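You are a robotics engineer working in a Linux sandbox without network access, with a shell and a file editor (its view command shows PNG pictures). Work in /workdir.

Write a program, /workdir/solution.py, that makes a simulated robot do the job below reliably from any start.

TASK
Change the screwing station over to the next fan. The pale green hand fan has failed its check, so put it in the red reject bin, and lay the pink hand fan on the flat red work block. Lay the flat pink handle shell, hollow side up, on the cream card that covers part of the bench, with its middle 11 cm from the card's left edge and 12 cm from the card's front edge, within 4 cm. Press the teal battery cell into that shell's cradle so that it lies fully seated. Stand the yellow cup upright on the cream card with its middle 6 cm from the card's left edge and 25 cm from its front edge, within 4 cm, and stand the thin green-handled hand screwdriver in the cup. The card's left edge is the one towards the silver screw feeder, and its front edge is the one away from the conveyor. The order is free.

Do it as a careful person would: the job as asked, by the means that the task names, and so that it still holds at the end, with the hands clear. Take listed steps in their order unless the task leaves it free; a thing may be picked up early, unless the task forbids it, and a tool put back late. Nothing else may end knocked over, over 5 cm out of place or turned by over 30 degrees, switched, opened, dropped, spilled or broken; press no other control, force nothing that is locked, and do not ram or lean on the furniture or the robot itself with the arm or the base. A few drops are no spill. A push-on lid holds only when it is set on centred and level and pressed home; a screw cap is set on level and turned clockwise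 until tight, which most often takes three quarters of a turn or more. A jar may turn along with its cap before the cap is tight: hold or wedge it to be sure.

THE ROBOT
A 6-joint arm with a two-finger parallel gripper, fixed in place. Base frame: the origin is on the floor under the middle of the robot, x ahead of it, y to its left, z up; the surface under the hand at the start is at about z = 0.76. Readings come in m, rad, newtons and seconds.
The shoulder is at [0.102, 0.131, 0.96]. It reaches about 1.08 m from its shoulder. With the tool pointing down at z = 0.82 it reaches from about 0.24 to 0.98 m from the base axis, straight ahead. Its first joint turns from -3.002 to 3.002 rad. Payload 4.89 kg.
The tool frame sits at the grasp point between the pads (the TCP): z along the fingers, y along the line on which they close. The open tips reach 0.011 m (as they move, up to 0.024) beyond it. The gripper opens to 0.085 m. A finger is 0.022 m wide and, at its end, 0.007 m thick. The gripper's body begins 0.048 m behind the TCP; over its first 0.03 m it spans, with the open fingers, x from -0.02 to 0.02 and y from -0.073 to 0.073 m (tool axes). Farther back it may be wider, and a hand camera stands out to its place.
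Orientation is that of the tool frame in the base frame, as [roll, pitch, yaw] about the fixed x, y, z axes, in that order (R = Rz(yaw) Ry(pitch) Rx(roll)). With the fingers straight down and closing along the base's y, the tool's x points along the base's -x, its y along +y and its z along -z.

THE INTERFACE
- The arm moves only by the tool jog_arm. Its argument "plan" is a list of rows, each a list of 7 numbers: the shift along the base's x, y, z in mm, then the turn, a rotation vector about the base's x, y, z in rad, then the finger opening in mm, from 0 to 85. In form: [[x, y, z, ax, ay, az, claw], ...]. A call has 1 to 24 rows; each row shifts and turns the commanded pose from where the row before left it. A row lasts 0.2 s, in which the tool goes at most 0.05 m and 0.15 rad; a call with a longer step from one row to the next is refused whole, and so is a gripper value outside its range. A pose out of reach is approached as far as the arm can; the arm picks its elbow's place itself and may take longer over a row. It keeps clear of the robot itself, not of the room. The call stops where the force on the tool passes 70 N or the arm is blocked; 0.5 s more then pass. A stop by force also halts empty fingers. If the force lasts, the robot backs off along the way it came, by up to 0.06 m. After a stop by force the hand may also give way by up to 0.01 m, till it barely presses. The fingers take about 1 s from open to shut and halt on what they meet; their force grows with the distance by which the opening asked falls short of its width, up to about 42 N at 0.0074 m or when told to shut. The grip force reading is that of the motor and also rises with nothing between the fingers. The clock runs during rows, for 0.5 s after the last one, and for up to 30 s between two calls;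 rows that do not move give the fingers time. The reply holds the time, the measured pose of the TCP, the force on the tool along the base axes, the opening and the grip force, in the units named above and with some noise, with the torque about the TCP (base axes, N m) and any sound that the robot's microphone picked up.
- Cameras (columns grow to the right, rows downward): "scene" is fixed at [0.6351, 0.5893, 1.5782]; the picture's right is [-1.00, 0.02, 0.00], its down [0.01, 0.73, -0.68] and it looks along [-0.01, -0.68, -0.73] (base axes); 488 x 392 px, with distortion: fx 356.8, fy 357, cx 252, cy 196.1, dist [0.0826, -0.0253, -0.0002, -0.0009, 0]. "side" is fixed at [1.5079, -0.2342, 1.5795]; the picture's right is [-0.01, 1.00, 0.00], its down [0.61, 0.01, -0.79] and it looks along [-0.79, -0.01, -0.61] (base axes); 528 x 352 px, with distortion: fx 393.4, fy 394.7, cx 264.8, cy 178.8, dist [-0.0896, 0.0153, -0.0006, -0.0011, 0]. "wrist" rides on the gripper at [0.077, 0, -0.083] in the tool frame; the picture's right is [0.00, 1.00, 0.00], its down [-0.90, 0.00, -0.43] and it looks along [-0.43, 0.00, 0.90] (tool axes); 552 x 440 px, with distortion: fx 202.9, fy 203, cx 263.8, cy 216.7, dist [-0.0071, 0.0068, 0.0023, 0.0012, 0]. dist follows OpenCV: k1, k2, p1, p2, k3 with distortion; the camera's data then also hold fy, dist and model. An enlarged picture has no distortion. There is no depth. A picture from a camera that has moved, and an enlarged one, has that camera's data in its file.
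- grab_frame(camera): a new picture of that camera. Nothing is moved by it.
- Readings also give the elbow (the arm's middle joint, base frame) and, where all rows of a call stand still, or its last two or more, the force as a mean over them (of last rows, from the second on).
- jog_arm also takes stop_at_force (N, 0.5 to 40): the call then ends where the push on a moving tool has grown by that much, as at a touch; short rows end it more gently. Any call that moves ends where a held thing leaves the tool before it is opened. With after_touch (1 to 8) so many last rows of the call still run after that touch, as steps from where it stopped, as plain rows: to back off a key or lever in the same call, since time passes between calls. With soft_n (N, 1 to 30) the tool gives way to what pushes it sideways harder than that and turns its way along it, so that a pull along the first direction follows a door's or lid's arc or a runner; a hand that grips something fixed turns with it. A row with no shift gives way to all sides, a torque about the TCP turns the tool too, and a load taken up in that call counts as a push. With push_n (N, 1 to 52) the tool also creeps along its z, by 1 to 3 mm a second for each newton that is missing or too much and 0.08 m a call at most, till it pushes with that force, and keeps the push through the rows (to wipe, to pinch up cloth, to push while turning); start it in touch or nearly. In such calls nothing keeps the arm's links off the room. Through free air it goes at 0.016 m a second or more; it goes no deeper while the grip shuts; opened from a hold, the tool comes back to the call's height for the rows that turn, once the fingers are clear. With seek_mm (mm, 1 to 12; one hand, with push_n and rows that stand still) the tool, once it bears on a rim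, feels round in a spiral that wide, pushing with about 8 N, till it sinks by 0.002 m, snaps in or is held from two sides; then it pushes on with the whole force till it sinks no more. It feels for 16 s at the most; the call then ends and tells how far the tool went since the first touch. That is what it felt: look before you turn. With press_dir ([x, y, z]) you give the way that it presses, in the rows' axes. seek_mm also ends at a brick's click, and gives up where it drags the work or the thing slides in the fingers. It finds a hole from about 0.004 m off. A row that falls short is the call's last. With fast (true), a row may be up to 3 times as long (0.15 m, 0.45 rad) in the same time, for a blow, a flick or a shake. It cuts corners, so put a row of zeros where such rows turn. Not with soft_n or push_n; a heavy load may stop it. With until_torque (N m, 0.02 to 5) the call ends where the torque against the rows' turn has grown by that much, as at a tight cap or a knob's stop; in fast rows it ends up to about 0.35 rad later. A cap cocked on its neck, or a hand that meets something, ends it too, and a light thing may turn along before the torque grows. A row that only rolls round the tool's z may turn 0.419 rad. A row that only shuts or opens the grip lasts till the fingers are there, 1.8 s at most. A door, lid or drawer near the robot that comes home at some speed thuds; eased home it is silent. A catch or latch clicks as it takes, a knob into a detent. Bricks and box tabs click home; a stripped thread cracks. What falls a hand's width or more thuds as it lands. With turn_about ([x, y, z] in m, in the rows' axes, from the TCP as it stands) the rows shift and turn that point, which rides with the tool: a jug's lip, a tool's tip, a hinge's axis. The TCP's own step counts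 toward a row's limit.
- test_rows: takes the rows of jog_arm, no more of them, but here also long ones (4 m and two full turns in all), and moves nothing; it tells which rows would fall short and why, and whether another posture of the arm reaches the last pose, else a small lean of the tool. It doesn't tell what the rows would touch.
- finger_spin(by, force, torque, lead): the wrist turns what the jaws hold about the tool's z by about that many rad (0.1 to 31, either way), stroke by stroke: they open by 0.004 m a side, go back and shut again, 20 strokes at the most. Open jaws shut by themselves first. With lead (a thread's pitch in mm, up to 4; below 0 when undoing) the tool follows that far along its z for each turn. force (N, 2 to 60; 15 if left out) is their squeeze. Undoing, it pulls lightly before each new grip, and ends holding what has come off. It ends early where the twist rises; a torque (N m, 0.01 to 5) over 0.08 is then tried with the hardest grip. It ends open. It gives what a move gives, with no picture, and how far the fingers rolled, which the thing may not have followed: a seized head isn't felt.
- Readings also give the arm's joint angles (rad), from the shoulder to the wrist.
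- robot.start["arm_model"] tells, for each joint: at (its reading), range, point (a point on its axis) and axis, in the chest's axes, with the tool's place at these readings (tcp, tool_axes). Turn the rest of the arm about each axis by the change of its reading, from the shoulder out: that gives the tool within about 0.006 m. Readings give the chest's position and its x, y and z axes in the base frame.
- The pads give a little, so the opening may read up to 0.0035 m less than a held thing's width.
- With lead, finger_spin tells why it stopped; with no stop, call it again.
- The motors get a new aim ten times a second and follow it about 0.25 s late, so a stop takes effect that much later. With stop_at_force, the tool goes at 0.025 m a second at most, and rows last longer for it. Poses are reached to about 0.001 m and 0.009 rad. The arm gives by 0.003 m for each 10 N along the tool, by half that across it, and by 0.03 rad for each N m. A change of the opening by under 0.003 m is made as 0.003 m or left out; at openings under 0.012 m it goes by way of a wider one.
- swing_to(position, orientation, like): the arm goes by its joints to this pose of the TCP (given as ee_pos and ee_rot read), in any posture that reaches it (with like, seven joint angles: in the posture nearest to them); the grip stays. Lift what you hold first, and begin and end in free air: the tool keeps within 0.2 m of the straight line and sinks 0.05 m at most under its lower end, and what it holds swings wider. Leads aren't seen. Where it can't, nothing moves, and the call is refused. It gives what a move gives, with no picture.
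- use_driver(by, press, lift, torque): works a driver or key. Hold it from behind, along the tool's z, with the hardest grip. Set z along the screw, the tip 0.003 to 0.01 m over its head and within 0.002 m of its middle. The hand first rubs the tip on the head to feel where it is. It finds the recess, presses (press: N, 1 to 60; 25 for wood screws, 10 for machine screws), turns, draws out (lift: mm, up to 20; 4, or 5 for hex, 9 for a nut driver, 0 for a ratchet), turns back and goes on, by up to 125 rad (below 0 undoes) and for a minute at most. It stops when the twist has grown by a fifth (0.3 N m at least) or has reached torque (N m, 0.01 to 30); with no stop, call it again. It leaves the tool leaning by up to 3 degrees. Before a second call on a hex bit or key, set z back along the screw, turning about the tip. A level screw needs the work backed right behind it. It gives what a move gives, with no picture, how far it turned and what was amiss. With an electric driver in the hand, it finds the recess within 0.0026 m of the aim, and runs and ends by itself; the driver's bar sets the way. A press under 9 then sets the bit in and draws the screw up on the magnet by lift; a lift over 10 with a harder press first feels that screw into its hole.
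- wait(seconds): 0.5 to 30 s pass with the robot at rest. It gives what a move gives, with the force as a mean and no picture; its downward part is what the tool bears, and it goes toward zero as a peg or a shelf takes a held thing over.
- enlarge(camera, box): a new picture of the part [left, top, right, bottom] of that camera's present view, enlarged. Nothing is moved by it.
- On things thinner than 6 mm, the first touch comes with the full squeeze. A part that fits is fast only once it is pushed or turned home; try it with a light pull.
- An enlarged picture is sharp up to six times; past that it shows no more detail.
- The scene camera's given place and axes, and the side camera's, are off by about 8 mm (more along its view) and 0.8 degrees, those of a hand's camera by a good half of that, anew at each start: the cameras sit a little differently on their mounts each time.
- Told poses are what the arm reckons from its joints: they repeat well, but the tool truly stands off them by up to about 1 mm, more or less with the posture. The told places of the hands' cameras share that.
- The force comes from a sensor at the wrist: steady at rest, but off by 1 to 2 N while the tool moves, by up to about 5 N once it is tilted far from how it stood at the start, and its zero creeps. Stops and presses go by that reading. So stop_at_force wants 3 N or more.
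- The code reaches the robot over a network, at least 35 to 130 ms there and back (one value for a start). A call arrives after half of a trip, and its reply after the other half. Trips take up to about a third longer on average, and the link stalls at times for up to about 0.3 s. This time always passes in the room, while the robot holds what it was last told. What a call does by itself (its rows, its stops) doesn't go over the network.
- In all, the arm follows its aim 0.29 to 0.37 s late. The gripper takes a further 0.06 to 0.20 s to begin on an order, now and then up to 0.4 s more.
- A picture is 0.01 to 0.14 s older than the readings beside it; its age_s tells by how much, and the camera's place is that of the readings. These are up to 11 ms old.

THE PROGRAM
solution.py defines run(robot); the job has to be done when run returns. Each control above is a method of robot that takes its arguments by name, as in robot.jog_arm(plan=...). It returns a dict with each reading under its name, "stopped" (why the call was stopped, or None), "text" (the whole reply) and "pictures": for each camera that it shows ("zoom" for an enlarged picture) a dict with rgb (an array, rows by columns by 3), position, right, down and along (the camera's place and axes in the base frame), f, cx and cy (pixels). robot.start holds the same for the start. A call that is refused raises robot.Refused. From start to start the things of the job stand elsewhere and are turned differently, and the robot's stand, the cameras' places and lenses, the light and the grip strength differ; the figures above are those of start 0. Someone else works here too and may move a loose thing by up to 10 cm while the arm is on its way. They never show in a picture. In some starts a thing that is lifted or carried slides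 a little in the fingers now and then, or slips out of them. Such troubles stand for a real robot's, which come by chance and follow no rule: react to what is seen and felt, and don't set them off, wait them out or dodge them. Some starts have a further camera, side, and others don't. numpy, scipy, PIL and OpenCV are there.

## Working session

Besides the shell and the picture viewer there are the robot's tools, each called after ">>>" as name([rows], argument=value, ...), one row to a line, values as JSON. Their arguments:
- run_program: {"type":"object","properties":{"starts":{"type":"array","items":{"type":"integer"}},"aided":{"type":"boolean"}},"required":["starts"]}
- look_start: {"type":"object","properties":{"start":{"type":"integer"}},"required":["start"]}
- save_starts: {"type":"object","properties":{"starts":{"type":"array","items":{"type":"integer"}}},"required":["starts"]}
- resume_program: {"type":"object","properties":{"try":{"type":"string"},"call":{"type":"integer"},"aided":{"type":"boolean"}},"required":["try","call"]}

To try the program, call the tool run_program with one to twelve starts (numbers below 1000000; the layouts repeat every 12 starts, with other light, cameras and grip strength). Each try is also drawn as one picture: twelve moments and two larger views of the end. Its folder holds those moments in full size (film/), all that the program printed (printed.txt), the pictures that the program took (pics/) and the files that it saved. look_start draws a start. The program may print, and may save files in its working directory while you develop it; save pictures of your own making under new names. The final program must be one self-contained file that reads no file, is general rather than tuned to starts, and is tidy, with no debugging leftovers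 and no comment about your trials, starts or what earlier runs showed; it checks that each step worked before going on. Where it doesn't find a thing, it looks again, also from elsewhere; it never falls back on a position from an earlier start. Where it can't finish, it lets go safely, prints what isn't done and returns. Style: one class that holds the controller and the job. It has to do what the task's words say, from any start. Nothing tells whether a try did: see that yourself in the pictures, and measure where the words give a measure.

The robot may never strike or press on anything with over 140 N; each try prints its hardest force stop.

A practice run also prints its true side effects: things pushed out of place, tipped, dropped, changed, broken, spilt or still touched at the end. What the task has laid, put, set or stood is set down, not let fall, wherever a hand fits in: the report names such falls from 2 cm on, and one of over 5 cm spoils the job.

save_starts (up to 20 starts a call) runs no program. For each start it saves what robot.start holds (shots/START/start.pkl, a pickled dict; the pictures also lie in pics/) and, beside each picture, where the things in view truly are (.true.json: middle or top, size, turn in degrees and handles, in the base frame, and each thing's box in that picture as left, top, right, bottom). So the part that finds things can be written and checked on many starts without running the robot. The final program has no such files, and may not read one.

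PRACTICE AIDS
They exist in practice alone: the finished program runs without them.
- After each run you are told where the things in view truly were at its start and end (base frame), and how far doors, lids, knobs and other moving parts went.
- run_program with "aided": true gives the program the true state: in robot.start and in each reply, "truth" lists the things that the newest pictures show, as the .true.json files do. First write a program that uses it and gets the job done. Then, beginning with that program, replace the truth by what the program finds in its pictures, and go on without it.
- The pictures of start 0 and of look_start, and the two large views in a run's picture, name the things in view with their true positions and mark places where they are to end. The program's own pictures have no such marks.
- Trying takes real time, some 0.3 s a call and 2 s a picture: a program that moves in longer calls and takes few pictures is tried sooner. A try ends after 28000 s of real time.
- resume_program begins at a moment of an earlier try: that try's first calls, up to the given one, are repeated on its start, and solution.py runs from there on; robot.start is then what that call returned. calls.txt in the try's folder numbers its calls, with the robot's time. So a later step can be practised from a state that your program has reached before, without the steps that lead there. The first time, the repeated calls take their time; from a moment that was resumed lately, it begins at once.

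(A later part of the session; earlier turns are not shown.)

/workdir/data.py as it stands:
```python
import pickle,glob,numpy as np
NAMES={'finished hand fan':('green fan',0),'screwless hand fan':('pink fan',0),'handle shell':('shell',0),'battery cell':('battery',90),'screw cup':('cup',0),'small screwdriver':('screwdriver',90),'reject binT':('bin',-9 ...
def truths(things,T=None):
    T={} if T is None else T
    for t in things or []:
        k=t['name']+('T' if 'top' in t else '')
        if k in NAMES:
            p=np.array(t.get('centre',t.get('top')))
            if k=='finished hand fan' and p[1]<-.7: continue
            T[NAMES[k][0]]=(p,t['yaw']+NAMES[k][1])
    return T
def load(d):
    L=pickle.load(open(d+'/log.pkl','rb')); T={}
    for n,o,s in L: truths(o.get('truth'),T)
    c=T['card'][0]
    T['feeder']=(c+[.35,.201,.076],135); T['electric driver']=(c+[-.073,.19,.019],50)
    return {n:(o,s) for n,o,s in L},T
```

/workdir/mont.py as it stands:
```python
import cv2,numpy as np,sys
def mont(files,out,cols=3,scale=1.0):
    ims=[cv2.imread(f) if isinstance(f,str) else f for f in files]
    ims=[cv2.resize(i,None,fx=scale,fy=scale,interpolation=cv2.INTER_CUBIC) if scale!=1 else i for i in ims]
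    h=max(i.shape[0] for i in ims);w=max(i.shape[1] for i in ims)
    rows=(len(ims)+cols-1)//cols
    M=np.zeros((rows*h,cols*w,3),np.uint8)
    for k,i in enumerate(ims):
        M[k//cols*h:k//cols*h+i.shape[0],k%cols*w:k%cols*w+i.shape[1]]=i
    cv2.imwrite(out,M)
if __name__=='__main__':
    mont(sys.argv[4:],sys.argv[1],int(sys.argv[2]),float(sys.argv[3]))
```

```bash
cd /workdir && cat p2.py p3.py p4.py
```

```text
# ---------------------------------------------------------------- pictures

def project(view, points):
    local = apply(view.inverse, points)
    return view.centre + view.f * local[..., :2] / np.maximum(local[..., 2:], 0.004)


def on_plane(view, pixels, height):
    """Where the rays through these pixels meet a level plane."""
    flat = (np.asarray(pixels, float) - view.centre) / view.f
    rays = np.c_[flat, np.ones(len(flat))] @ view.pose[:3, :3].T
    eye = view.pose[:3, 3]
    return eye + rays * ((height - eye[2]) / np.minimum(rays[:, 2:], -0.05))


def posed(view, pose):
    """The same picture, taken to be seen from this camera pose."""
    return SimpleNamespace(**{**vars(view), "pose": pose, "inverse": inv(pose)})


def make_view(picture):
    """A picture without distortion, with its camera's stated pose."""
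    rgba = cv2.cvtColor(np.ascontiguousarray(picture["rgb"], np.uint8), cv2.COLOR_RGB2RGBA)
    f, cx, cy = picture["f"], picture["cx"], picture["cy"]
    if picture.get("dist") is not None:
        lens = np.array([[f, 0, cx], [0, picture.get("fy", f), cy], [0, 0, 1]])
        plain = np.array([[f, 0, cx], [0, f, cy], [0, 0, 1]])
        rgba = cv2.undistort(rgba, lens, np.array(picture["dist"], float), None, plain)
    pose = shift(picture["position"])
    axes = np.column_stack([picture["right"], picture["down"], picture["along"]])
    pose[:3, :3] = Rotation.from_matrix(axes).as_matrix()
    view = SimpleNamespace(rgb=rgba[..., :3].copy(), hidden=rgba[..., 3] < 255,
                           f=f, centre=np.array([cx, cy]) - 0.5)
    return posed(view, pose)


def silhouette(view, solids):
    canvas = np.zeros(view.hidden.shape, np.uint8)
    for solid in solids:
        if apply(view.inverse, solid)[:, 2].max() > 0.02:
            corners = np.clip(project(view, solid), -8000, 8000)
            cv2.fillConvexPoly(canvas, cv2.convexHull(np.int32(corners * 4)), 1, shift=2)
    return canvas > 0


def grow(mask, pixels):
    size = 2 * int(round(pixels)) + 1
    return cv2.dilate(np.uint8(mask), np.ones((size, size))) > 0


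def sample(image, pixels, outside):
    return ndimage.map_coordinates(image, [pixels[..., 1], pixels[..., 0]], order=0, cval=outside)


def mask_edges(mask, hidden):
    """The visible edge points of a mask and their outward normals."""
    rows, columns = np.nonzero(mask & grow(~mask, 1) & ~grow(hidden, 2))
    soft = cv2.GaussianBlur(np.float32(mask), (0, 0), 1.5)
    slopes = [cv2.Sobel(soft, -1, 1, 0)[rows, columns], cv2.Sobel(soft, -1, 0, 1)[rows, columns]]
    normals = -unit(np.column_stack(slopes))
    return np.c_[columns, rows] + 0.5 * normals, normals


def outline(view, solids, hidden):
    """Points on the solids' visible outline: two corners, the share between them, the normal."""
    pixels = project(view, np.vstack(solids))
    bounds = np.cumsum([0] + [len(solid) for solid in solids])
    rings = [a + cv2.convexHull(np.float32(pixels[a:b]), returnPoints=False).ravel()
             for a, b in zip(bounds, bounds[1:])]
    first, second = np.concatenate(rings), np.concatenate([np.roll(r, -1) for r in rings])
    sides = pixels[second] - pixels[first]
    normals = unit(sides[:, ::-1] * [1, -1])
    walked = np.r_[0, np.cumsum(norm(sides, axis=1))]
    steps = np.interp(np.linspace(0, walked[-1], 400, endpoint=False), walked, range(len(walked)))
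    side, share = np.int64(steps), (steps % 1)[:, None]
    points = pixels[first[side]] + share * sides[side]
    beyond = points @ normals.T - (normals * pixels[first]).sum(1)
    starts = np.cumsum([0] + [len(ring) for ring in rings[:-1]])
    covered = np.maximum.reduceat(beyond, starts, axis=1).min(1) < -0.3
    keep = ~covered & (sample(np.uint8(hidden), points, 1) == 0)
    return first[side[keep]], second[side[keep]], share[keep], normals[side[keep]]


def fit_outline(view, edges, hidden, build, guess, spread, rounds=12):
    """Adjust build's parameters until its outline lies on the edges; spread is how far each may be off."""
    places, normals = edges
    guess, spread = np.array(guess, float), np.array(spread, float)
    values = guess.copy()
    tree = cKDTree(np.c_[places, 25 * normals])
    for tolerance in np.geomspace(25, 1, rounds):
        first, second, share, facing = outline(view, build(values), hidden)
        if len(first) < 10:
            break
        trials = [values, *(values + np.diag(spread / 500))]
        corners = project(view, np.array([np.vstack(build(trial)) for trial in trials]))
        points = corners[:, first] * (1 - share) + corners[:, second] * share
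        gap, nearest = tree.query(np.c_[points[0], 25 * facing])
        errors = ((points - places[nearest]) * facing).sum(2)
        weights = 1 / (1 + (errors[0] / tolerance) ** 2) / (1 + (gap / (6 + 3 * tolerance)) ** 4)
        slopes = (errors[1:] - errors[0]) * 500
        stiffness = 10 * tolerance ** 2
        values -= spread * np.linalg.solve(
            (slopes * weights) @ slopes.T + stiffness * np.eye(len(values)),
            (slopes * weights) @ errors[0] + stiffness * (values - guess) / spread)
    return values



# ---------------------------------------------------------------- finding things
# Ranges of log(red / green) and log(blue / green), with the card as white, and a least brightness.

COLOURS = {
    "cream": ((-0.06, 0.07), (-0.09, 0.05), 70),
    "silver": ((-0.4, 0.03), (0.095, 0.6), 8),
    "pale green": ((-0.36, -0.07), (-0.16, 0.0), 45),
    "green sheen": ((-0.3, -0.06), (0.0, 0.1), 185),
    "pink": ((0.055, 0.45), (0.0, 0.2), 45),
    "teal": ((-5, -0.62), (-0.09, 0.13), 40),
    "green": ((-5, -0.45), (-0.7, -0.12), 20),
    "blue": ((-5, -0.6), (0.14, 0.45), 30),
    "yellow": ((-0.02, 0.45), (-4, -0.25), 25),
    "red": ((0.45, 4), (-0.06, 0.3), 20),
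    "brick red": ((0.12, 0.9), (-0.35, -0.01), 20),
    "glare": ((-0.3, 0.1), (0.05, 0.25), 205),
    "trim grey": ((-0.25, 0.05), (0.08, 0.3), 95),
}


def in_colours(view, white):
    """The view with a mask for each of the colours."""
    smooth = cv2.GaussianBlur(np.float32(view.rgb), (0, 0), 0.8) * np.float32(white[1] / white)
    red, green, blue = np.log(cv2.split(smooth + 4))
    tints = cv2.merge([red - green, blue - green, smooth.max(2)])
    view.masks = {name: cv2.medianBlur(cv2.inRange(tints, (a, c, least), (b, d, 999)), 3) > 0
                  for name, ((a, b), (c, d), least) in COLOURS.items()}
    view.masks["glare"] |= cv2.medianBlur(view.rgb.max(2), 3) > 249
    return view


def pixels_per_metre(view, point):
    return view.f / max(apply(view.inverse, point)[2], 0.05)


def small_parts(mask, area):
    _, labels, stats, _ = cv2.connectedComponentsWithStats(np.uint8(mask), connectivity=4)
    return mask & (stats[:, cv2.CC_STAT_AREA] < area)[labels]


def mask_of(view, kind, hidden, size):
    """The pixels that may show a thing so many pixels long, with its glare, trim and holes."""
    main, *further = (view.masks[colour] & ~hidden for colour in kind.colours)
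    mask = np.any([main, *(small_parts(part, 0.3 * size ** 2) for part in further)], axis=0)
    if further:
        mask = ~grow(~grow(mask, 1 + size / 150), 1 + size / 150)
    count, labels = cv2.connectedComponents(np.uint8(mask))
    mask &= (ndimage.mean(main, labels, range(count)) > 0.15)[labels]
    return mask | small_parts(ndimage.binary_fill_holes(mask) & ~mask, 0.2 * size ** 2)


def likeness(view, kind, mask, hidden, pose):
    """From 0 to 1: how well the thing at this pose fills the mask and ends where the mask does."""
    shape = silhouette(view, placed(pose, kind.shown))
    seen = shape & ~hidden
    around = grow(shape, 2 + 0.2 * np.sqrt(shape.sum())) & mask
    if (seen & view.masks[kind.colours[0]]).sum() < max(0.25 * seen.sum(), 15):
        return 0.0
    return (seen & mask).sum() / (seen | around).sum()


def share_in_view(view, kind, hidden, pose):
    return 1 - sample(np.float32(hidden), project(view, apply(pose, kind.dots)), 1).mean()


def rough_poses(view, kind, blob, hidden, spot, support):
    """The few resting poses near a spot that cover a blob best."""
    size = kind.length * pixels_per_metre(view, spot)
    reward = np.where(grow(blob, 0.03 * size), 1, np.where(hidden, 0, -1))
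    reward = cv2.GaussianBlur(np.float32(reward), (0, 0), 0.5 + 0.02 * size)
    steps = np.linspace(-0.3, 0.3, 9) * kind.length
    found = []
    for rest in kind.rests:
        ring = []
        for yaw in kind.yaws:
            pose = turn(yaw * Z) @ rest
            places = spot - apply(pose, kind.middle) + box(steps, steps, [0])
            places[:, 2] = support(places)
            scores = sample(reward, project(view, apply(pose, kind.dots) + places[:, None]), 0).mean(1)
            ring.append((scores.max(), shift(places[scores.argmax()]) @ pose))
        peaks = ndimage.maximum_filter1d([score for score, _ in ring], 5, mode="wrap")
        found += [entry for entry, peak in zip(ring, peaks) if entry[0] >= peak]
    found.sort(key=lambda entry: -entry[0])
    return [pose for score, pose in found[:3 + len(kind.rests)] if score > max(0.1, found[0][0] - 0.25)]


def refine(view, kind, edges, hidden, pose):
    """Slide and turn a resting thing until its outline fits."""
    middle = apply(pose, kind.middle)

    def moved(values):
        return shift([*values[:2], 0]) @ about(middle, values[2] * Z) @ pose

    return moved(fit_outline(view, edges, hidden, lambda values: placed(moved(values), kind.shown),
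                             np.zeros(3), [0.05, 0.05, 30]))


def tip_first(view, pose):
    """The screwdriver's pose, turned to the end of its handle from which a thin line runs."""
    grey = view.rgb.max(2)
    width = 2 * int(0.006 * pixels_per_metre(view, pose[:3, 3])) + 3
    lines = cv2.dilate(cv2.absdiff(grey, cv2.medianBlur(grey, width)), np.ones((width // 2 + 1,) * 2))
    shaft = np.linspace([-0.022, 0, 0.0045], [0.05, 0, 0.0045], 20)
    ways = [pose, pose @ about(KINDS["screwdriver"].middle, 180 * Z)]
    return max(ways, key=lambda way: np.median(sample(lines, project(view, apply(way, shaft)), 0)))


def detect(view, kind, mask, hidden, table, support, allowed, poses):
    """The pose, of those given and those that the mask suggests, that fits best, and its score."""
    main = mask & view.masks[kind.colours[0]]
    size = kind.length * view.f / (view.pose[2, 3] - table)
    count, labels, _, centres = cv2.connectedComponentsWithStats(
        np.uint8(grow(~grow(~mask, 0.02 * size), 0.1 * size)))
    for label, spot in zip(range(1, count), on_plane(view, centres[1:], table + kind.middle[2])):
        area = silhouette(view, placed(shift(spot - kind.middle), kind.shown)).sum()
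        if allowed(spot) and main[labels == label].sum() > max(0.12 * area, 15):
            poses = poses + rough_poses(view, kind, mask, hidden, spot, support)
    edges = mask_edges(mask, hidden)
    best = None, 0.0
    for pose in poses if len(edges[0]) > 10 else []:
        pose = refine(view, kind, edges, hidden, pose)
        share = share_in_view(view, kind, hidden, pose)
        score = likeness(view, kind, mask, hidden, pose) - 0.4 * (1 - share)
        if score > best[1]:
            best = pose, score
    return best


# ---------------------------------------------------------------- the card

CELL = 0.005
GRID = np.dstack([*np.mgrid[-1.2:1.3:CELL, -1.3:1.3:CELL], np.zeros((500, 520))])


def from_above(view, image, height):
    """A picture laid out on the cells of a level plane."""
    pixels = np.clip(project(view, GRID + height * Z), -9, 9999)
    return cv2.remap(np.float32(image), np.float32(pixels), None, cv2.INTER_LINEAR)


def pale_spots(view, height):
    """The middles of the three brightest wide patches within reach."""
    red, green, blue = cv2.split(np.float32(view.rgb))
    warmth = from_above(view, (2 * np.minimum(red, green) - blue / 2) * ~view.hidden, height)
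    warmth = cv2.erode(cv2.medianBlur(warmth, 5), np.ones((19, 19))) * (norm(GRID, axis=2) < 1.05)
    for _ in range(3):
        spot = GRID[ndimage.maximum_position(warmth)]
        yield spot + height * Z
        warmth *= norm(GRID - spot, axis=2) > 0.3


def measure_card(view, height):
    """The card: its colour, a bare place on it, its size and a frame at its middle.

    The frame's x points to the conveyor. None where there is no card.
    """
    spot = next(pale_spots(view, height))
    patch = silhouette(view, [spot + box([-0.04, 0.04], [-0.04, 0.04], [0])]) & ~view.hidden
    if not patch.any():
        return None
    white = np.median(view.rgb[patch], axis=0) + 0.5
    masks = in_colours(view, white).masks
    pale = masks["cream"] & (view.rgb[..., 1] > 0.6 * white[1])
    cream = from_above(view, pale, height) > 0.5
    labels, count = ndimage.label(grow(~grow(~grow(cream, 1), 8), 7))
    if not count:
        return None
    card = labels == 1 + np.bincount(labels.ravel())[1:].argmax()
    card = (labels > 0) & ndimage.binary_propagation(card, mask=grow(labels > 0, 2))
    middle, size, yaw = cv2.minAreaRect(np.float32(GRID[card][:, :2]))
    belt = GRID[from_above(view, masks["green"] & ~view.hidden, height) > 0.5]
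    ways = [(shift([*middle, height]) @ turn((yaw + 90 * k) * Z), np.roll(size, k)) for k in range(4)]
    belts = [(abs(apply(inv(pose), belt)[:, :2] - [size[0] / 2 + 0.12, 0]) < 0.12).all(1).sum()
             for pose, size in ways]
    pose, size = ways[np.argmax(belts)]
    room = ndimage.distance_transform_edt(cream & card) * CELL
    bare = GRID[ndimage.maximum_position(room * (norm(GRID, axis=2) < 0.92))] + height * Z
    rim = grow(card, 3) & ~card
    whole = (from_above(view, ~view.hidden, height)[rim].mean() > 0.85 and min(size) > 0.28
             and max(belts) > 100 and card.sum() * CELL ** 2 > 0.7 * size[0] * size[1])
    return SimpleNamespace(white=view.rgb[pale].mean(0), frame=pose, size=size, bare=bare, whole=whole)
```

```bash
cd /workdir && cat p5.py pdev.py
```

```text
# ---------------------------------------------------------------- the arm

SHOULDER = np.array([0.06, 0, 0.96])
STRETCH = 0.803
WRIST = make_body([box([-0.05, 0.16], [-0.06, 0.18], [-0.3, -0.185])])


@lru_cache(maxsize=None)
def hand_body(millimetres):
    return make_body(hand_solids(millimetres / 1000))


def arm_posture(position, along):
    """For a tool at this place, pointing this way: the arm's stretch, and the pose without roll."""
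    wrist = position - 0.242 * along - SHOULDER
    pan = np.arctan2(wrist[1], wrist[0]) - np.arcsin(0.134 / max(norm(wrist[:2]), 0.134))
    sideways = np.array([-np.sin(pan), np.cos(pan), 0])
    inward = unit(np.cross(sideways, along))
    return norm(wrist + 0.1 * inward - 0.134 * sideways), frame(position, inward, along)


def posture_of(tool):
    """The arm's stretch and the hand's roll."""
    stretch, unrolled = arm_posture(tool[:3, 3], tool[:3, 2])
    return stretch, heading(tool[:3, 0] @ unrolled[:3, :3])


def within_reach(tool, pivot=None):
    """The pose, leant outwards about a pivot as far as the arm needs."""
    pivot = tool[:3, 3] if pivot is None else pivot
    lean = about(pivot, 0.5 * unit(np.cross(pivot - SHOULDER, Z)))
    for _ in range(110):
        if posture_of(tool)[0] <= STRETCH:
            break
        tool = lean @ tool
    return tool


def straight_path(start, end, pace):
    """Poses from start to end that ease in and out and never roll the hand through its stop."""
    rolls = posture_of(start)[1], posture_of(end)[1]
    turning = abs(rolls[1] - rolls[0]) + angle_between(start[:3, 2], end[:3, 2])
    count = 2 + int(1.4 * max(norm(end[:3, 3] - start[:3, 3]) / pace, turning / 8))
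    path = []
    for share in np.linspace(0, 1, count + 1):
        share -= 0.08 * np.sin(2 * np.pi * share)
        between = start + share * (end - start)
        unrolled = arm_posture(between[:3, 3], unit(between[:3, 2]))[1]
        path.append(unrolled @ turn(np.interp(share, (0, 1), rolls) * Z))
    return path


def effort(start, end):
    """What it costs to roll from one pose to another and to lean there; endless beyond reach."""
    stretch, roll = posture_of(end)
    if not 0.2 < stretch < STRETCH or abs(roll) > 160:
        return np.inf
    sideways = end[:3, 2] @ unit(np.cross(end[:3, 3] - SHOULDER, Z))
    return (0.01 * abs(roll - posture_of(start)[1]) + 0.004 * abs(roll)
            + 0.03 * angle_between(end[:3, 2], -Z) + 8 * sideways ** 2)


def tightness(room):
    """What it costs to pass this close to something."""
    return np.inf if room < 0 else 1000 * max(0.0, 0.005 - room) + 100 * max(0.0, 0.015 - room)


# ---------------------------------------------------------------- grips and goals

# Points to hold, the ways across with the width there, how far the tips go past the point,
# and how much less than the width the fingers are asked for.
FAN_HOLD = [(-0.014, 0, 0.02), (-0.032, 0, 0.02)], [(Y, 0.024), (Z, 0.04)], 0.004, 0.012
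HOLDS = {
    "green fan": FAN_HOLD,
    "pink fan": FAN_HOLD,
    "shell": ([(x, 0, 0.007) for x in (0, -0.03, 0.03)], [(Y, 0.04)], 0.005, 0.006),
    "battery": ([(x, 0, 0.009) for x in (0, -0.006, 0.006)], [(Y, 0.018)], 0.005, 0.01),
    "screwdriver": ([(x, 0, 0.005) for x in (-0.056, -0.064, -0.048)], [(Y, 0.01)], 0.004, 0.01),
    "cup": ([(0, 0, 0.097)], [(turn(yaw * Z)[:3, 0], 0.073) for yaw in range(0, 180, 20)], 0.022, 0.0055),
}


def grips(name, pose, table):
    """The ways to take hold of a thing from above."""
    points, ways, depth, squeeze = HOLDS[name]
    for (rank, point), (across, width), side, pitch in product(
            enumerate(points), ways, (1, -1), range(-30, 31, 10)):
        across = side * pose[:3, :3] @ across
        if abs(across[2]) < 0.5:
            x = unit(np.cross(Z, across))
            tool = (frame(apply(pose, point), x, np.cross(x, across)) @ turn(pitch * Y)
                    @ shift((depth - tip_length(width)) * Z))
            tool[2, 3] += max(0, table + 0.0012 - apply(tool, np.vstack(pads(width)))[:, 2].min())
            yield SimpleNamespace(name=name, tool=tool, held=inv(tool) @ pose, origin=pose, width=width,
                                  shut=width - squeeze, wide=min(width + 0.014, OPEN),
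                                  cost=1.5 * rank + (pitch / 14) ** 2)


def lowered(name, rotation, pivot, place):
    """The thing, turned like this, with its pivot over a place and its lowest corner at that height."""
    offset = place - apply(rotation, pivot)
    offset[2] = place[2] - apply(rotation, KINDS[name].body.corners)[:, 2].min()
    return shift(offset) @ rotation


def lie_of(pose):
    """The way that a thing lies, without its place and its heading."""
    return turn(-heading(pose[:3, 0]) * Z) @ shift(-pose[:3, 3]) @ pose


def bin_goals(lie):
    """Poses in the bin. Dipping the head keeps the hand above the rim; rolling brings it nearer."""
    for yaw, along, dip, roll in product((0, 180), (0, -0.012, 0.012), (4, 9, 14, 20, 28),
                                         (0, -10, 10, -20, 20)):
        rotation = turn(roll * X) @ turn(yaw * Z) @ turn(dip * Y) @ lie
        place = np.array([0.003 + along, 0.0015 * roll, 0.004])
        yield (40 * abs(along) + (dip / 7) ** 2 + 0.3 * abs(roll),
               lowered("green fan", rotation, KINDS["green fan"].middle, place))


FAN_PIVOT = np.array([0.018, -0.008, 0.02])
CRADLE = np.array([-0.015, 0, 0.002])


def block_goals(lie):
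    return [(0, lowered("pink fan", turn(yaw * Z) @ lie, FAN_PIVOT, 0.03 * Z)) for yaw in range(0, 360, 30)]


def card_goals(lie):
    """Poses at a mark on the card, or a little beside it."""
    return [(200 * norm(offset), shift(offset) @ turn(yaw * Z) @ lie) for yaw, offset in
            product(range(0, 360, 30), 0.015 * np.array([0 * X, X, -X, Y, -Y]))]


def cradle_goals(lie):
    return [(0, shift(CRADLE) @ turn(yaw * Z) @ lie) for yaw in (0, 180)]


def cup_goals(lie):
    """The screwdriver with its tip on the cup's floor and its shaft close to the rim."""
    return [(0, turn(yaw * Z) @ lowered("screwdriver", turn(67 * Y) @ lie, (0.0775, 0, 0.0045),
                                        np.array([0.012, 0, 0.004]))) for yaw in range(0, 360, 20)]


# The order of the job: each thing, what it goes into or onto, and its poses there.
STEPS = {
    "green fan": ("bin", bin_goals),
    "pink fan": ("block", block_goals),
    "shell": ("card", card_goals),
    "battery": ("shell", cradle_goals),
    "cup": ("card", card_goals),
    "screwdriver": ("cup", cup_goals),
}
FROM_LEFT_AND_FRONT = {"shell": (0.11, 0.12), "cup": (0.06, 0.25)}


# ================= DEV ONLY
import pickle, time, traceback
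NAMES={'finished hand fan':'green fan','screwless hand fan':'pink fan','handle shell':'shell','battery cell':'battery','screw cup':'cup','small screwdriver':'screwdriver'}
class Proxy:
    def __init__(s,r): s.r=r; s.start=r.start; s.Refused=r.Refused; s.log=[('start',{},r.start)]; s.t=0; s.lines=[]; s.T={}
    def note(s,*a,loud=False):
        t='%3d %6.1f '%(len(s.log)-1,s.t)+' '.join(str(x) for x in a); s.lines.append(t)
        if loud: print(t[:150])
    def __getattr__(s,k):
        def f(**a):
            o=getattr(s.r,k)(**a); s.log.append((k,a,o)); s.t=o.get('time_s',s.t)
            if k=='jog_arm': s.note('   jog',len(a['plan']),{q:v for q,v in a.items() if q!='plan'} or '',o['ee_pos'],'F',o['wrist_force'],'g',round(a['plan'][-1][6],1),o['grip_width'],o['grip_force'],(o['stopped'] or '')[:110],'REACH' if any('out of reach' in q for q in o) else '')
            if o.get('heard'): s.note('HEARD',o['heard'],loud=True)
            for t in o.get('truth') or []:
                if t['name'] in NAMES and 'centre' in t and t['centre'][1]>-.7:
                    n=NAMES[t['name']]
                    if n not in s.T or norm(np.subtract(s.T[n],t['centre']))>.0015: s.note('   truth',n,t['centre'],t['yaw']); s.T[n]=t['centre']
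            return o
        return f
def ps(p): return '(%.4f %.4f %.4f y%.1f p%.0f t%.0f)'%(*p[:3,3],heading(p[:3,0]),np.degrees(np.arcsin(np.clip(-p[2,0],-1,1))),angle_between(p[:3,2],Z))
class Dev(Changeover):
    hook=None
    def picture(s,points=None):
        s.view=super().picture(points); s.view.n=len(s.robot.log)-1
        if s.hook: s.hook(s,'picture')
        return s.view
    def update(s,view,name,wanted):
        old=s.poses.get(name); r=super().update(view,name,wanted); new=s.poses.get(name)
        if new is not old or wanted: s.robot.note('  see' if not wanted else '  SEE',name,r,'LOST' if new is None else ps(new)+' %.2f'%s.scores[name]+(' kept' if new is old else '' if old is None else ' d%.1f'%(1000*norm((new-old)[:3,3]))))
        return r
    def look(s,wanted=None):
        r=super().look(wanted)
        if s.hook: s.hook(s,'look %s'%wanted)
        return r
    def check_load(s):
        h=s.grip.held; r=super().check_load(); d=s.grip.held@inv(h)
        s.robot.note('  load',s.grip.name,r,(1000*d[:3,3]).round(1),round(np.degrees(np.arctan2(d[0,2],d[0,0])),1),loud=r)
        if s.hook: s.hook(s,'load')
        return r
    def plan(s,c,g):
        t=time.process_time(); r=super().plan(c,g); s.robot.note('  plan',r[0].name,'grip',ps(r[0].tool),'%.1f'%r[0].cost,'put',ps(r[1]),'thing',ps(r[1]@r[0].held),'%.1fs'%(time.process_time()-t)); return r
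    def calibrate_camera(s):
        super().calibrate_camera(); d=inv(CAMERA)@s.camera; s.robot.note('camera',(d[:3,3]*1000).round(1),(Rotation.from_matrix(d[:3,:3]).as_rotvec()*1000).round(1))
    def touch_table(s): super().touch_table(); s.robot.note('table',s.table)
    def is_done(s,n):
        r=super().is_done(n); s.robot.note('is_done',n,r); return r
    def recover(s):
        s.robot.note('TROUBLE',traceback.format_exc().strip().split('\n')[-1],loud=True); return super().recover()
for _n in('pick','put','let_go','locate','press_battery','screwdriver_stands'):
    def _w(s,*a,_n=_n):
        s.robot.note(_n,*[x for x in a if isinstance(x,str)]); return getattr(Changeover,_n)(s,*a)
    setattr(Dev,_n,_w)
def run(robot,save=True):
    p=Proxy(robot)
    try: Dev(p).run()
    except Exception: p.note('CRASH',traceback.format_exc()); print(traceback.format_exc()[-600:])
    p.note('end cpu %.0f'%time.process_time(),loud=True)
    if save: pickle.dump(p.log,open('log.pkl','wb')); open('notes.txt','w').write('\n'.join(p.lines)+'\n')
    return p
```

```bash
cd /workdir && head -c 29000 p6.py
```

```text
# ---------------------------------------------------------------- the controller and the job

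class Changeover:
    """Drives the robot through the job. A step that goes wrong raises RuntimeError and is tried anew."""

    def __init__(self, robot):
        self.robot = robot
        self.reading = robot.start
        self.opening = OPEN
        self.camera = CAMERA
        self.lens = make_view(robot.start["pictures"]["wrist"])
        self.table = 0.76
        self.card = None
        self.poses, self.scores, self.last_seen = {}, {}, {}
        self.grip = None
        self.pressed = False

    # ------------------------------------------------------------ moving

    @property
    def tool(self):
        pose = shift(self.reading["ee_pos"])
        pose[:3, :3] = Rotation.from_euler("xyz", self.reading["ee_rot"]).as_matrix()
        return pose

    def jog(self, rows, **options):
        """Run rows of shifts and turns; tell whether something stopped them."""
        for first in range(0, len(rows), 24):
            plan = [[*map(float, row), float(1000 * self.opening)] for row in rows[first:first + 24]]
            self.reading = self.robot.jog_arm(plan=plan, **options)
            if self.grip and self.reading["grip_width"] < (2 * self.grip.shut + self.grip.width) / 3:
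                name, self.grip = self.grip.name, None
                self.last_seen[name] = self.tool[:3, 3]
                raise RuntimeError(f"the {name} slipped out of the fingers")
            if self.reading["stopped"]:
                return True
        return False

    def follow(self, path, **options):
        rows = []
        for before, after in zip([self.tool, *path], path):
            step = 1000 * (after[:3, 3] - before[:3, 3])
            spin = Rotation.from_matrix(after[:3, :3] @ before[:3, :3].T).as_rotvec()
            parts = 1 + int(max(norm(step) / 49, norm(spin) / 0.147))
            rows += [np.r_[step, spin] / parts] * parts
        stopped = self.jog(rows, **options)
        if stopped and not options:
            raise RuntimeError(f"the arm was {self.reading['stopped']}")
        return stopped

    def set_fingers(self, opening):
        self.opening = opening
        self.jog([np.zeros(6)])

    def lower(self, tool, beyond=0.0):
        """Go down to a pose, slowly at the end, and stop at a touch; tell whether there was one."""
        height = self.tool[2, 3] - tool[2, 3]
        slow = min(0.006, height)
        heights = [*np.linspace(height, slow, 6)[1:],
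                   *np.linspace(slow, -beyond, 3 + min(int(1000 * beyond), 16))[1:]]
        return self.follow([within_reach(shift(h * Z) @ tool) for h in heights], stop_at_force=4.5)

    def room(self, tool, opening, grip=None, ignore=()):
        """The least gap between the things that stand about and the hand with its load."""
        bodies = [(hand_body(round(1000 * opening)), tool),
                  (WRIST, arm_posture(tool[:3, 3], tool[:3, 2])[1])]
        if grip:
            bodies.append((KINDS[grip.name].body, shift(0.01 * Z) @ tool @ grip.held))
        return min((clearance(body, pose, KINDS[name].body, self.poses[name])
                    for body, pose in bodies for name in self.poses if name not in ignore), default=1)

    def clear_above(self, tool, least=0.0):
        """The pose, raised until the hand and its load are in free air."""
        if self.grip:
            lowest = apply(tool @ self.grip.held, KINDS[self.grip.name].body.corners)[:, 2].min()
            least = max(least, self.table + 0.035 - lowest)
        for height in np.arange(least, least + 0.25, 0.01):
            raised = within_reach(shift(height * Z) @ tool)
            if self.room(raised, self.grip.width if self.grip else OPEN, self.grip) > 0.028:
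                break
        return raised

    def rise(self, least=0.04):
        """Go straight up into free air."""
        start = self.tool
        height = self.clear_above(start, least)[2, 3] - start[2, 3]
        shares = np.linspace(0, 1, 4 + int(height / 0.018))[1:] ** 1.5
        self.follow([within_reach(shift(share * height * Z) @ start) for share in shares])

    def travel(self, end):
        """Go to a pose over all that is in the way: low with a load, high without."""
        start = self.tool
        path = straight_path(start, end, 0.03 if self.grip else 0.045)
        heights = np.array([self.clear_above(pose)[2, 3] for pose in path])
        if not self.grip and norm((end - start)[:2, 3]) > 0.12:
            heights = np.maximum(heights, self.table + 0.2)
        apart = abs(np.subtract.outer(range(len(path)), range(len(path))))
        heights = (heights - 0.025 * np.maximum(apart - 1, 0)).max(1)
        self.follow([*(within_reach(shift((height - pose[2, 3]) * Z) @ pose)
                       for pose, height in zip(path, heights)), end])

    def go_over(self, point, height):
        """Hold the hand over a point of the bench, to look at it."""
        point = np.r_[point[:2], self.table]
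        if not self.grip:
            self.opening = OPEN
        self.travel(within_reach(arm_posture(point + height * Z, -Z)[1], point))

    # ------------------------------------------------------------ looking

    def picture(self, points=None):
        """A wrist picture, enlarged round some points if these are given, with the hand masked."""
        if points is None:
            picture = self.robot.grab_frame(camera="wrist")["pictures"]["wrist"]
        else:
            pixels = project(posed(self.lens, self.tool @ self.camera), points)
            size = np.array(self.lens.hidden.shape[::-1])
            low = np.clip(pixels.min(0) - 12, 0, size - 92)
            high = np.clip(pixels.max(0) + 12, low + 92, size)
            reply = self.robot.enlarge(camera="wrist", box=[int(edge) for edge in (*low, *high)])
            picture = reply["pictures"]["zoom"]
        view = make_view(picture)
        view.tool = view.pose @ inv(CAMERA)
        view = posed(view, view.tool @ self.camera)
        hand = placed(view.tool, hand_solids(min(self.reading["grip_width"], OPEN))[:-1])
        view.hidden = view.hidden | grow(silhouette(view, hand), 1 + view.f / 200)
        return in_colours(view, self.card.white) if self.card else view

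    def hidden_from(self, view, name):
        """The pixels in which the hand, its load or another thing may stand before this thing."""
        kind = KINDS[name]
        base = self.poses[name][2, 3] if name in self.poses else self.table
        level = base + min(kind.middle[2] + 0.004, 0.02)
        solids = placed(view.tool @ self.grip.held, KINDS[self.grip.name].shown) if self.grip else []
        for other, pose in self.poses.items():
            if other not in (name, "block"):
                alike = KINDS[other].colours[0] == kind.colours[0]
                solids += [solid if alike else np.maximum(solid, [-9, -9, level])
                           for solid in placed(pose, KINDS[other].shown) if alike or solid[:, 2].max() > level]
        return view.hidden | grow(silhouette(view, solids), 2)

    def support(self, name, places):
        """The height of what the thing would rest on at each of these places."""
        if name == "block" or "block" not in self.poses:
            return self.table
        top = KINDS["block"].body.high
        return self.table + top[2] * (abs(apply(inv(self.poses["block"]), places)) < top)[:, :2].all(1)

    def on_bench(self, name, point):
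        depth = apply(inv(self.card.frame), point)[0] / self.card.size[0]
        return (-0.5 if name == "feeder" else -2) < depth < 0.5 and norm(point[:2]) < 1.3

    def update(self, view, name, wanted):
        """Bring what is known of a thing up to date from a picture; tell whether it shows the thing."""
        kind, known = KINDS[name], self.poses.get(name)
        hidden = self.hidden_from(view, name)
        mask = mask_of(view, kind, hidden, kind.length * view.f / (view.pose[2, 3] - self.table))
        share = 0 if known is None else share_in_view(view, kind, hidden, known)
        match = likeness(view, kind, mask, hidden, known) if share > 0.3 else 0
        pose, score = detect(view, kind, mask, hidden, self.table, lambda places: self.support(name, places),
                             lambda point: self.on_bench(name, point), [known] if match else [])
        gone = share > 0.6 and match < 0.25 or share > 0.4 and match < score - 0.15
        if score > (0.68 if wanted else 0.62) and share_in_view(view, kind, hidden, pose) > 0.6 and (
                known is None or gone or score > self.scores[name] - 0.2 * wanted):
            self.poses[name] = tip_first(view, pose) if name == "screwdriver" else pose
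            self.scores[name], self.last_seen[name] = score, apply(pose, kind.middle)
            return True
        if gone:
            del self.poses[name]
        return not gone and match > 0.68

    def look(self, wanted=None):
        """Look round, or closely at one thing; tell whether that thing was seen."""
        points = None
        if wanted in self.poses:
            body = KINDS[wanted].body
            points = apply(self.poses[wanted], box(*np.c_[body.low - 0.015, body.high + 0.015]))
        view = self.picture(points)
        seen = [name for name in KINDS if not (self.grip and name == self.grip.name)
                and self.update(view, name, name == wanted)]
        return wanted in seen

    def inspect(self, name):
        """Go over the place where a thing is thought to be; tell whether it is there."""
        kind = KINDS[name]
        for _ in range(3):
            if name not in self.poses:
                break
            middle = apply(self.poses[name], kind.middle)
            self.go_over(middle, 0.14 + 1.3 * kind.body.high[2])
            if not self.look(name):
                self.poses.pop(name, None)
                self.look()
            elif norm(apply(self.poses[name], kind.middle) - middle) < 0.03:
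                return True
        return False

    def locate(self, name):
        """Find a thing: where it was, then round there, then from places all along the bench."""
        if self.inspect(name):
            return
        near = self.last_seen.get(name, self.tool[:3, 3])
        places = apply(self.card.frame, box([-0.4, -0.1], np.arange(-0.9, 1.3, 0.3), [0]))
        places = [place for place in places if 0.3 < norm((place - SHOULDER)[:2]) < 1.05]
        for place in [near, *sorted(places, key=lambda place: norm((place - near)[:2]))]:
            self.poses.pop(name, None)
            self.go_over(place, 0.28)
            self.look()
            if self.inspect(name):
                return
        raise RuntimeError(f"the {name} is nowhere to be seen")

    # ------------------------------------------------------------ getting to know the bench

    def find_card(self):
        """Look at pale patches from above until one is the whole card; return that picture."""
        views = [make_view(picture) for picture in self.robot.start["pictures"].values()]
        spots = [spot for rank in zip(*(pale_spots(view, self.table) for view in views)) for spot in rank]
        for spot in [*spots, *(apply(turn(yaw * Z), 0.75 * X) for yaw in (-45, 0, 45))]:
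            place = spot - 0.1 * unit(spot * [1, 1, 0])
            for height in (0.34, 0.34, 0.4):
                self.go_over(place, height)
                view = self.picture()
                card = measure_card(view, self.table)
                if card is None:
                    break
                if card.whole:
                    self.card = card
                    return view
                place = card.frame[:3, 3]
        raise RuntimeError("the card is nowhere to be seen")

    def calibrate_camera(self):
        """Find how the camera sits on its mount, from the dark finger pads seen against the card."""
        for roll in (0, 60, -60, 120):
            tool = arm_posture(self.card.bare + 0.06 * Z, -Z)[1] @ turn(roll * Z) @ shift(0.04 * X)
            self.travel(within_reach(tool))
            fingers = pads(self.reading["grip_width"])
            view = self.picture(apply(self.tool, box([-0.02, 0.02], [-0.058, 0.058], [-0.026, 0.011])))
            view, nothing = posed(view, np.eye(4)), np.zeros_like(view.hidden)
            grey = cv2.GaussianBlur(view.rgb.mean(2), (0, 0), 0.7)
            dark = grey < 0.55 * np.percentile(grey, 60)
            edges = mask_edges(dark, nothing)

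            def mount(values):
                return CAMERA @ shift(values[:3]) @ turn(values[3:])

            values = np.zeros(6)
            for spread in (0.03, 0.03, 0.3):
                values = fit_outline(view, edges, nothing, lambda trial: placed(inv(mount(trial)), fingers),
                                     values, [0.005] * 3 + [spread] * 3, 20)
            shape = silhouette(view, placed(inv(mount(values)), fingers))
            if dark[shape].mean() > 0.85 and dark[grow(shape, 4) & ~grow(shape, 2)].mean() < 0.6:
                self.camera = mount(values)
                return

    def touch_table(self):
        tool = arm_posture(self.card.bare + tip_length(0) * Z, -Z)[1]
        self.opening = 0.0
        self.travel(shift(0.03 * Z) @ tool)
        self.set_fingers(0.0)
        if not self.lower(tool, 0.02):
            raise RuntimeError("the bench was not felt")
        self.table = self.tool[2, 3] - tip_length(0)
        self.rise()

    def survey(self):
        view = self.find_card()
        self.calibrate_camera()
        self.touch_table()
        view = posed(view, view.tool @ self.camera)
        self.card = measure_card(view, self.table)
        for name in KINDS:
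            self.update(in_colours(view, self.card.white), name, False)
        for name in KINDS:
            if self.scores.get(name, 0) < 0.75:
                with suppress(RuntimeError):
                    self.locate(name)

    def mark(self, name):
        """The frame at the place on the card where this thing belongs."""
        left = np.sign(apply(inv(self.card.frame), self.last_seen["feeder"])[1]) if "feeder" in self.last_seen else 1
        from_left, from_front = FROM_LEFT_AND_FRONT[name]
        depth, width = self.card.size
        return self.card.frame @ shift([from_front - depth / 2, left * (width / 2 - from_left), 0])

    def home(self, name):
        """The frame of what the thing goes into or onto."""
        home = STEPS[name][0]
        if home == "card":
            return self.mark(name)
        if home not in self.poses:
            self.locate(home)
        return self.poses[home]

    # ------------------------------------------------------------ picking and putting

    def way_down(self, tool, grip, loaded, ignore):
        """What it costs, for want of room, to come straight down to a pose."""
        room = 1
        for height in (0, 0.02, 0.05, 0.09):
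            raised = within_reach(shift(height * Z) @ tool)
            room = min(room, self.room(raised, grip.wide, grip if loaded else None, ignore))
            if room < 0:
                break
        return tightness(room)

    def plan(self, choices, goals):
        """The best of these grips, and the tool's pose when it has the thing at the best of these goals."""
        pairs = [(grip, cost, goal @ inv(grip.held)) for grip in choices for cost, goal in goals]
        pairs = [(grip.cost + cost + effort(grip.tool, tool), grip, tool) for grip, cost, tool in pairs]
        best, least = None, np.inf
        for cost, grip, tool in sorted(pairs, key=lambda pair: pair[0]):
            if cost >= least:
                break
            hollow = {"shell", "cup"} & {STEPS[grip.name][0]}
            cost += self.way_down(tool, grip, True, {grip.name, *hollow})
            if cost < least:
                best, least = (grip, tool), cost
        if best is None:
            raise RuntimeError("there is no clear way to bring it there")
        return best

    def goals(self, name, origin):
        home = self.home(name)
        return [(cost, home @ goal) for cost, goal in STEPS[name][1](lie_of(origin))]

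    def choose_grip(self, name):
        pose = self.poses[name]
        choices = list(grips(name, pose, self.table))
        for grip in choices:
            grip.cost += effort(self.tool, grip.tool)
            if grip.cost < np.inf:
                grip.cost += self.way_down(grip.tool, grip, False, ())
        return self.plan([grip for grip in choices if grip.cost < np.inf], self.goals(name, pose))[0]

    def pick(self, name):
        """Take hold of a thing, after a last look from just above it, and lift it."""
        grip = self.choose_grip(name)
        for _ in range(4):
            self.travel(self.clear_above(grip.tool, 0.07))
            if not self.look(name):
                self.locate(name)
            before, grip = grip, self.choose_grip(name)
            if norm((grip.origin - before.origin)[:3, 3]) < 0.008:
                break
        self.opening = grip.wide
        self.travel(self.clear_above(grip.tool, 0.03))
        self.set_fingers(grip.wide)
        if self.lower(grip.tool) and self.tool[2, 3] > grip.tool[2, 3] + 0.003:
            raise RuntimeError("the fingers met something on their way down")
        self.set_fingers(grip.shut)
        if abs(self.reading["grip_width"] - grip.width) > 0.004:
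            self.set_fingers(grip.wide)
            raise RuntimeError("the fingers did not close on it as they should")
        self.grip = grip
        del self.poses[name]
        self.rise(0.03)

    def check_load(self):
        """See how the load sits in the fingers; tell whether it has slid."""
        grip, kind = self.grip, KINDS[self.grip.name]
        around = box(*np.c_[kind.body.low - 0.015, kind.body.high + 0.015])
        view = self.picture(apply(self.tool @ grip.held, around))
        size = kind.length * pixels_per_metre(view, view.tool[:3, 3])
        mask = mask_of(view, kind, view.hidden, size)
        edges = mask_edges(mask, view.hidden)

        def slid(values):
            return shift([values[0], 0, values[1]]) @ turn(values[2] * Y) @ grip.held

        def fit(held):
            return likeness(view, kind, mask, view.hidden, view.tool @ held)

        if len(edges[0]) < 10:
            return False
        held = max((slid(fit_outline(view, edges, view.hidden,
                                     lambda values: placed(view.tool @ slid(values), kind.shown),
                                     [0, 0, tilt], [0.008, 0.008, 12])) for tilt in (0, -20, 20)), key=fit)
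        if fit(held) < max(fit(grip.held) + 0.04, 0.7):
            return False
        grip.held = held
        return True

    def viewpoint(self, name, tool):
        """A pose close to this one from which the camera sees a thing past the hand and its load."""
        parts = [*hand_solids(self.grip.width)[:-1], *placed(self.grip.held, KINDS[self.grip.name].shown)]
        hidden = grow(self.lens.hidden | silhouette(posed(self.lens, self.camera), parts), 3)
        ahead = unit(np.cross(tool[:3, 1], Z))

        def merit(offset):
            view = posed(self.lens, shift(offset) @ tool @ self.camera)
            return (share_in_view(view, KINDS[name], hidden, self.poses[name]) - norm(offset)
                    - (posture_of(shift(offset) @ tool)[0] > STRETCH))

        offsets = [a * ahead + up * Z for a in np.arange(-0.12, 0.13, 0.03) for up in (0, 0.03, 0.06)]
        return self.clear_above(shift(max(offsets, key=merit)) @ tool)

    def aim(self, goals=None):
        """The tool's pose with the load at the best of its goals."""
        self.grip.tool = self.tool
        return self.plan([self.grip], goals or self.goals(self.grip.name, self.grip.origin))[1]

    def put(self, goals=None):
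        """Carry the load to its place, lower it until it is borne there, and let go."""
        home = STEPS[self.grip.name][0]
        for _ in range(3):
            if home in KINDS and not goals:
                self.travel(self.viewpoint(home, self.clear_above(self.aim(), 0.03)))
                if not self.look(home):
                    self.locate(home)
            for _ in range(3):
                tool = self.aim(goals)
                self.travel(self.clear_above(tool, 0.025))
                if not self.check_load():
                    break
            if self.lower(tool, 0.014) and self.tool[2, 3] < tool[2, 3] + (0.04 if home == "cup" else 0.012):
                return self.let_go()
            self.rise(0.03)
            self.check_load()
        raise RuntimeError("it did not come to rest where it should")

    def let_go(self):
        grip, self.grip = self.grip, None
        self.poses[grip.name], self.scores[grip.name] = self.tool @ grip.held, 0.0
        self.last_seen[grip.name] = self.tool[:3, 3]
        self.set_fingers(grip.wide)
        self.rise()

    def recover(self):
        """After a mishap: put a load back where it came from, or else straight down, and stand clear."""
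        troubles = (RuntimeError, self.robot.Refused)
        with suppress(*troubles):
            self.rise()
            if self.grip:
                self.put([(cost, shift(self.grip.origin[:3, 3]) @ goal)
                          for cost, goal in card_goals(lie_of(self.grip.origin))])
        with suppress(*troubles):
            if self.grip:
                self.lower(shift((self.table - self.tool[2, 3]) * Z) @ self.tool)
                self.let_go()

    # ------------------------------------------------------------ the steps

    def press_battery(self):
        """Push the cell home with the shut finger tips, and feel whether it lies as low as it should."""
        pose = self.poses["battery"]
        top = np.r_[pose[:2, 3], self.table + CRADLE[2] + 0.018 + tip_length(0)]
        tool = min((frame(top, side * pose[:3, 0], -Z) for side in (1, -1)),
                   key=lambda option: effort(self.tool, option) + tightness(self.room(option, 0, None, ("battery", "shell"))))
        self.opening = 0.0
        self.travel(self.clear_above(tool, 0.02))
        self.set_fingers(0.0)
        if self.lower(tool, 0.004) and self.tool[2, 3] < top[2] + 0.008:
            self.jog([np.zeros(6)] * 10, push_n=28)
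            self.pressed = abs(self.tool[2, 3] - top[2]) < 0.0018
        self.rise()

    def screwdriver_stands(self):
        """Whether its handle shows just over the cup's rim, seen from two sides."""
        cup = self.home("screwdriver")[:3, 3]
        sideways = unit(np.cross(cup - SHOULDER, Z))
        spots = []
        for side in (-0.07, 0.07):
            self.go_over(cup + side * sideways, 0.27)
            space = rounded(Z, [(0.1, 0.07), (0.16, 0.07)], [cup])
            view = self.picture(space)
            handle = small_parts(view.masks["green"], 0.0012 * pixels_per_metre(view, cup + 0.12 * Z) ** 2)
            labels, count = ndimage.label(handle & silhouette(view, [space]) & ~view.hidden)
            if not count:
                return False
            handle = labels == 1 + np.bincount(labels.ravel())[1:].argmax()
            spots.append(on_plane(view, [ndimage.center_of_mass(handle)[::-1]], cup[2] + 0.125)[0])
        return norm(spots[0] - spots[1]) < 0.025 and norm((spots[0] - cup)[:2]) < 0.065

    def is_done(self, name):
        """Look whether a thing is where it belongs."""
        if name == "screwdriver" and norm((self.last_seen.get(name, 0) - self.home(name)[:3, 3])[:2]) < 0.1:
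            if self.screwdriver_stands():
                return True
        home = self.home(name)
        self.locate(name)
        pose = inv(self.poses.get(STEPS[name][0], home)) @ self.poses[name]
        if name == "green fan":
            return (abs(apply(pose, KINDS[name].middle)) < [0.1, 0.06, 0.08]).all()
        if name == "pink fan":
            return norm(apply(pose, FAN_PIVOT)[:2]) < 0.03
        if name == "battery":
            lies = (abs(pose[:2, 3] - CRADLE[:2]) < [0.009, 0.003]).all() and abs(pose[1, 0]) < 0.08
            if lies and not self.pressed:
                self.press_battery()
                return self.pressed and self.is_done(name)
            self.pressed = lies
            return lies
        return name != "screwdriver" and norm(pose[:2, 3]) < 0.025

    def see_to(self, name):
        """Bring a thing to its place unless it is there; return what is amiss and whether it was moved."""
        trouble, moved = None, False
        for attempts_left in range(4, -1, -1):
            try:
                if self.is_done(name):
                    return None, moved
                if attempts_left:
                    trouble = "it does not stay where it was put"
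                    self.pick(name)
                    moved = True
                    self.put()
            except (RuntimeError, self.robot.Refused) as error:
                trouble = str(error)
                self.recover()
        return trouble, moved

    def run(self):
        try:
            self.survey()
        except (RuntimeError, self.robot.Refused) as error:
            print(f"Nothing is done: {error}.")
            return self.recover()
        for _ in range(3):
            results = {name: self.see_to(name) for name in STEPS}
            if not any(moved for _, moved in results.values()):
                break
        for name, (trouble, _) in results.items():
            if trouble:
                print(f"Not done: the {name} is not in its place ({STEPS[name][0]}): {trouble}.")


def run(robot):
    Changeover(robot).run()
```

```bash
cd /workdir; cat vp.py dev.py; ls runs runs/007_start0 | head -80; du -sh runs
```

```text
"vp.py RUN n1,n2,.. cols scale : raw pictures of a log"
import pickle,sys,cv2
from mont import mont
L=pickle.load(open('runs/'+sys.argv[1]+'/log.pkl','rb')); ims=[]
ns=[k for a in sys.argv[2].split(',') for k in (range(int(a.split('-')[0]),int(a.split('-')[-1])+1))]
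for n in ns:
    if n<len(L) and L[n][2].get('pictures'):
        im=list(L[n][2]['pictures'].values())[0]['rgb'][...,::-1].copy(); cv2.putText(im,str(n),(5,25),0,.9,(0,255,255),2); ims.append(im)
mont(ims,'v/a.png',int(sys.argv[3]),float(sys.argv[4]))
import os
exec(''.join(open(f).read() for f in ['p1.py','p1b.py','p2.py','p3.py','p4.py'] if os.path.exists(f)))
from data import *
from mont import mont
ref=pickle.load(open('ref.pkl','rb'))
def views(d):
    L,T=load(d); x=ref[d][3]
    white=np.median(L['fing'][0]['pictures']['zoom']['rgb'][:150].reshape(-1,3),0); V={}
    for n,(o,s) in L.items():
        if n in('start','end'): continue
        v=make_view(list(o['pictures'].values())[0]); tool=v.pose@inv(CAMERA); v=posed(v,v.pose@shift(x[:3])@turn(x[3:]))
        v.hidden=grow(silhouette(v,[apply(tool,h) for h in hand_solids(.085)[:-1]]),3); V[n]=v
    return V,T,white
def draw(im,view,solids,col=(0,255,255)):
    a,b,t,n=outline(view,solids,np.zeros_like(view.hidden)); P=project(view,np.vstack(solids)); q=P[a]*(1-t)+P[b]*t
    for p in q: cv2.circle(im,tuple(np.int32(p*8)),5,col,-1,cv2.LINE_AA,3)
runs:
002_start0
003_start0
004_start0
005_start0
006_start0
006_start25
006_start26
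006_start27
006_start28
006_start29
006_start30
006_start31
006_start32
006_start33
006_start34
006_start35
007_start0
007_start2

runs/007_start0:
calls.txt
film
film.png
log.pkl
notes.txt
printed.txt
solution.py
650M	runs
```

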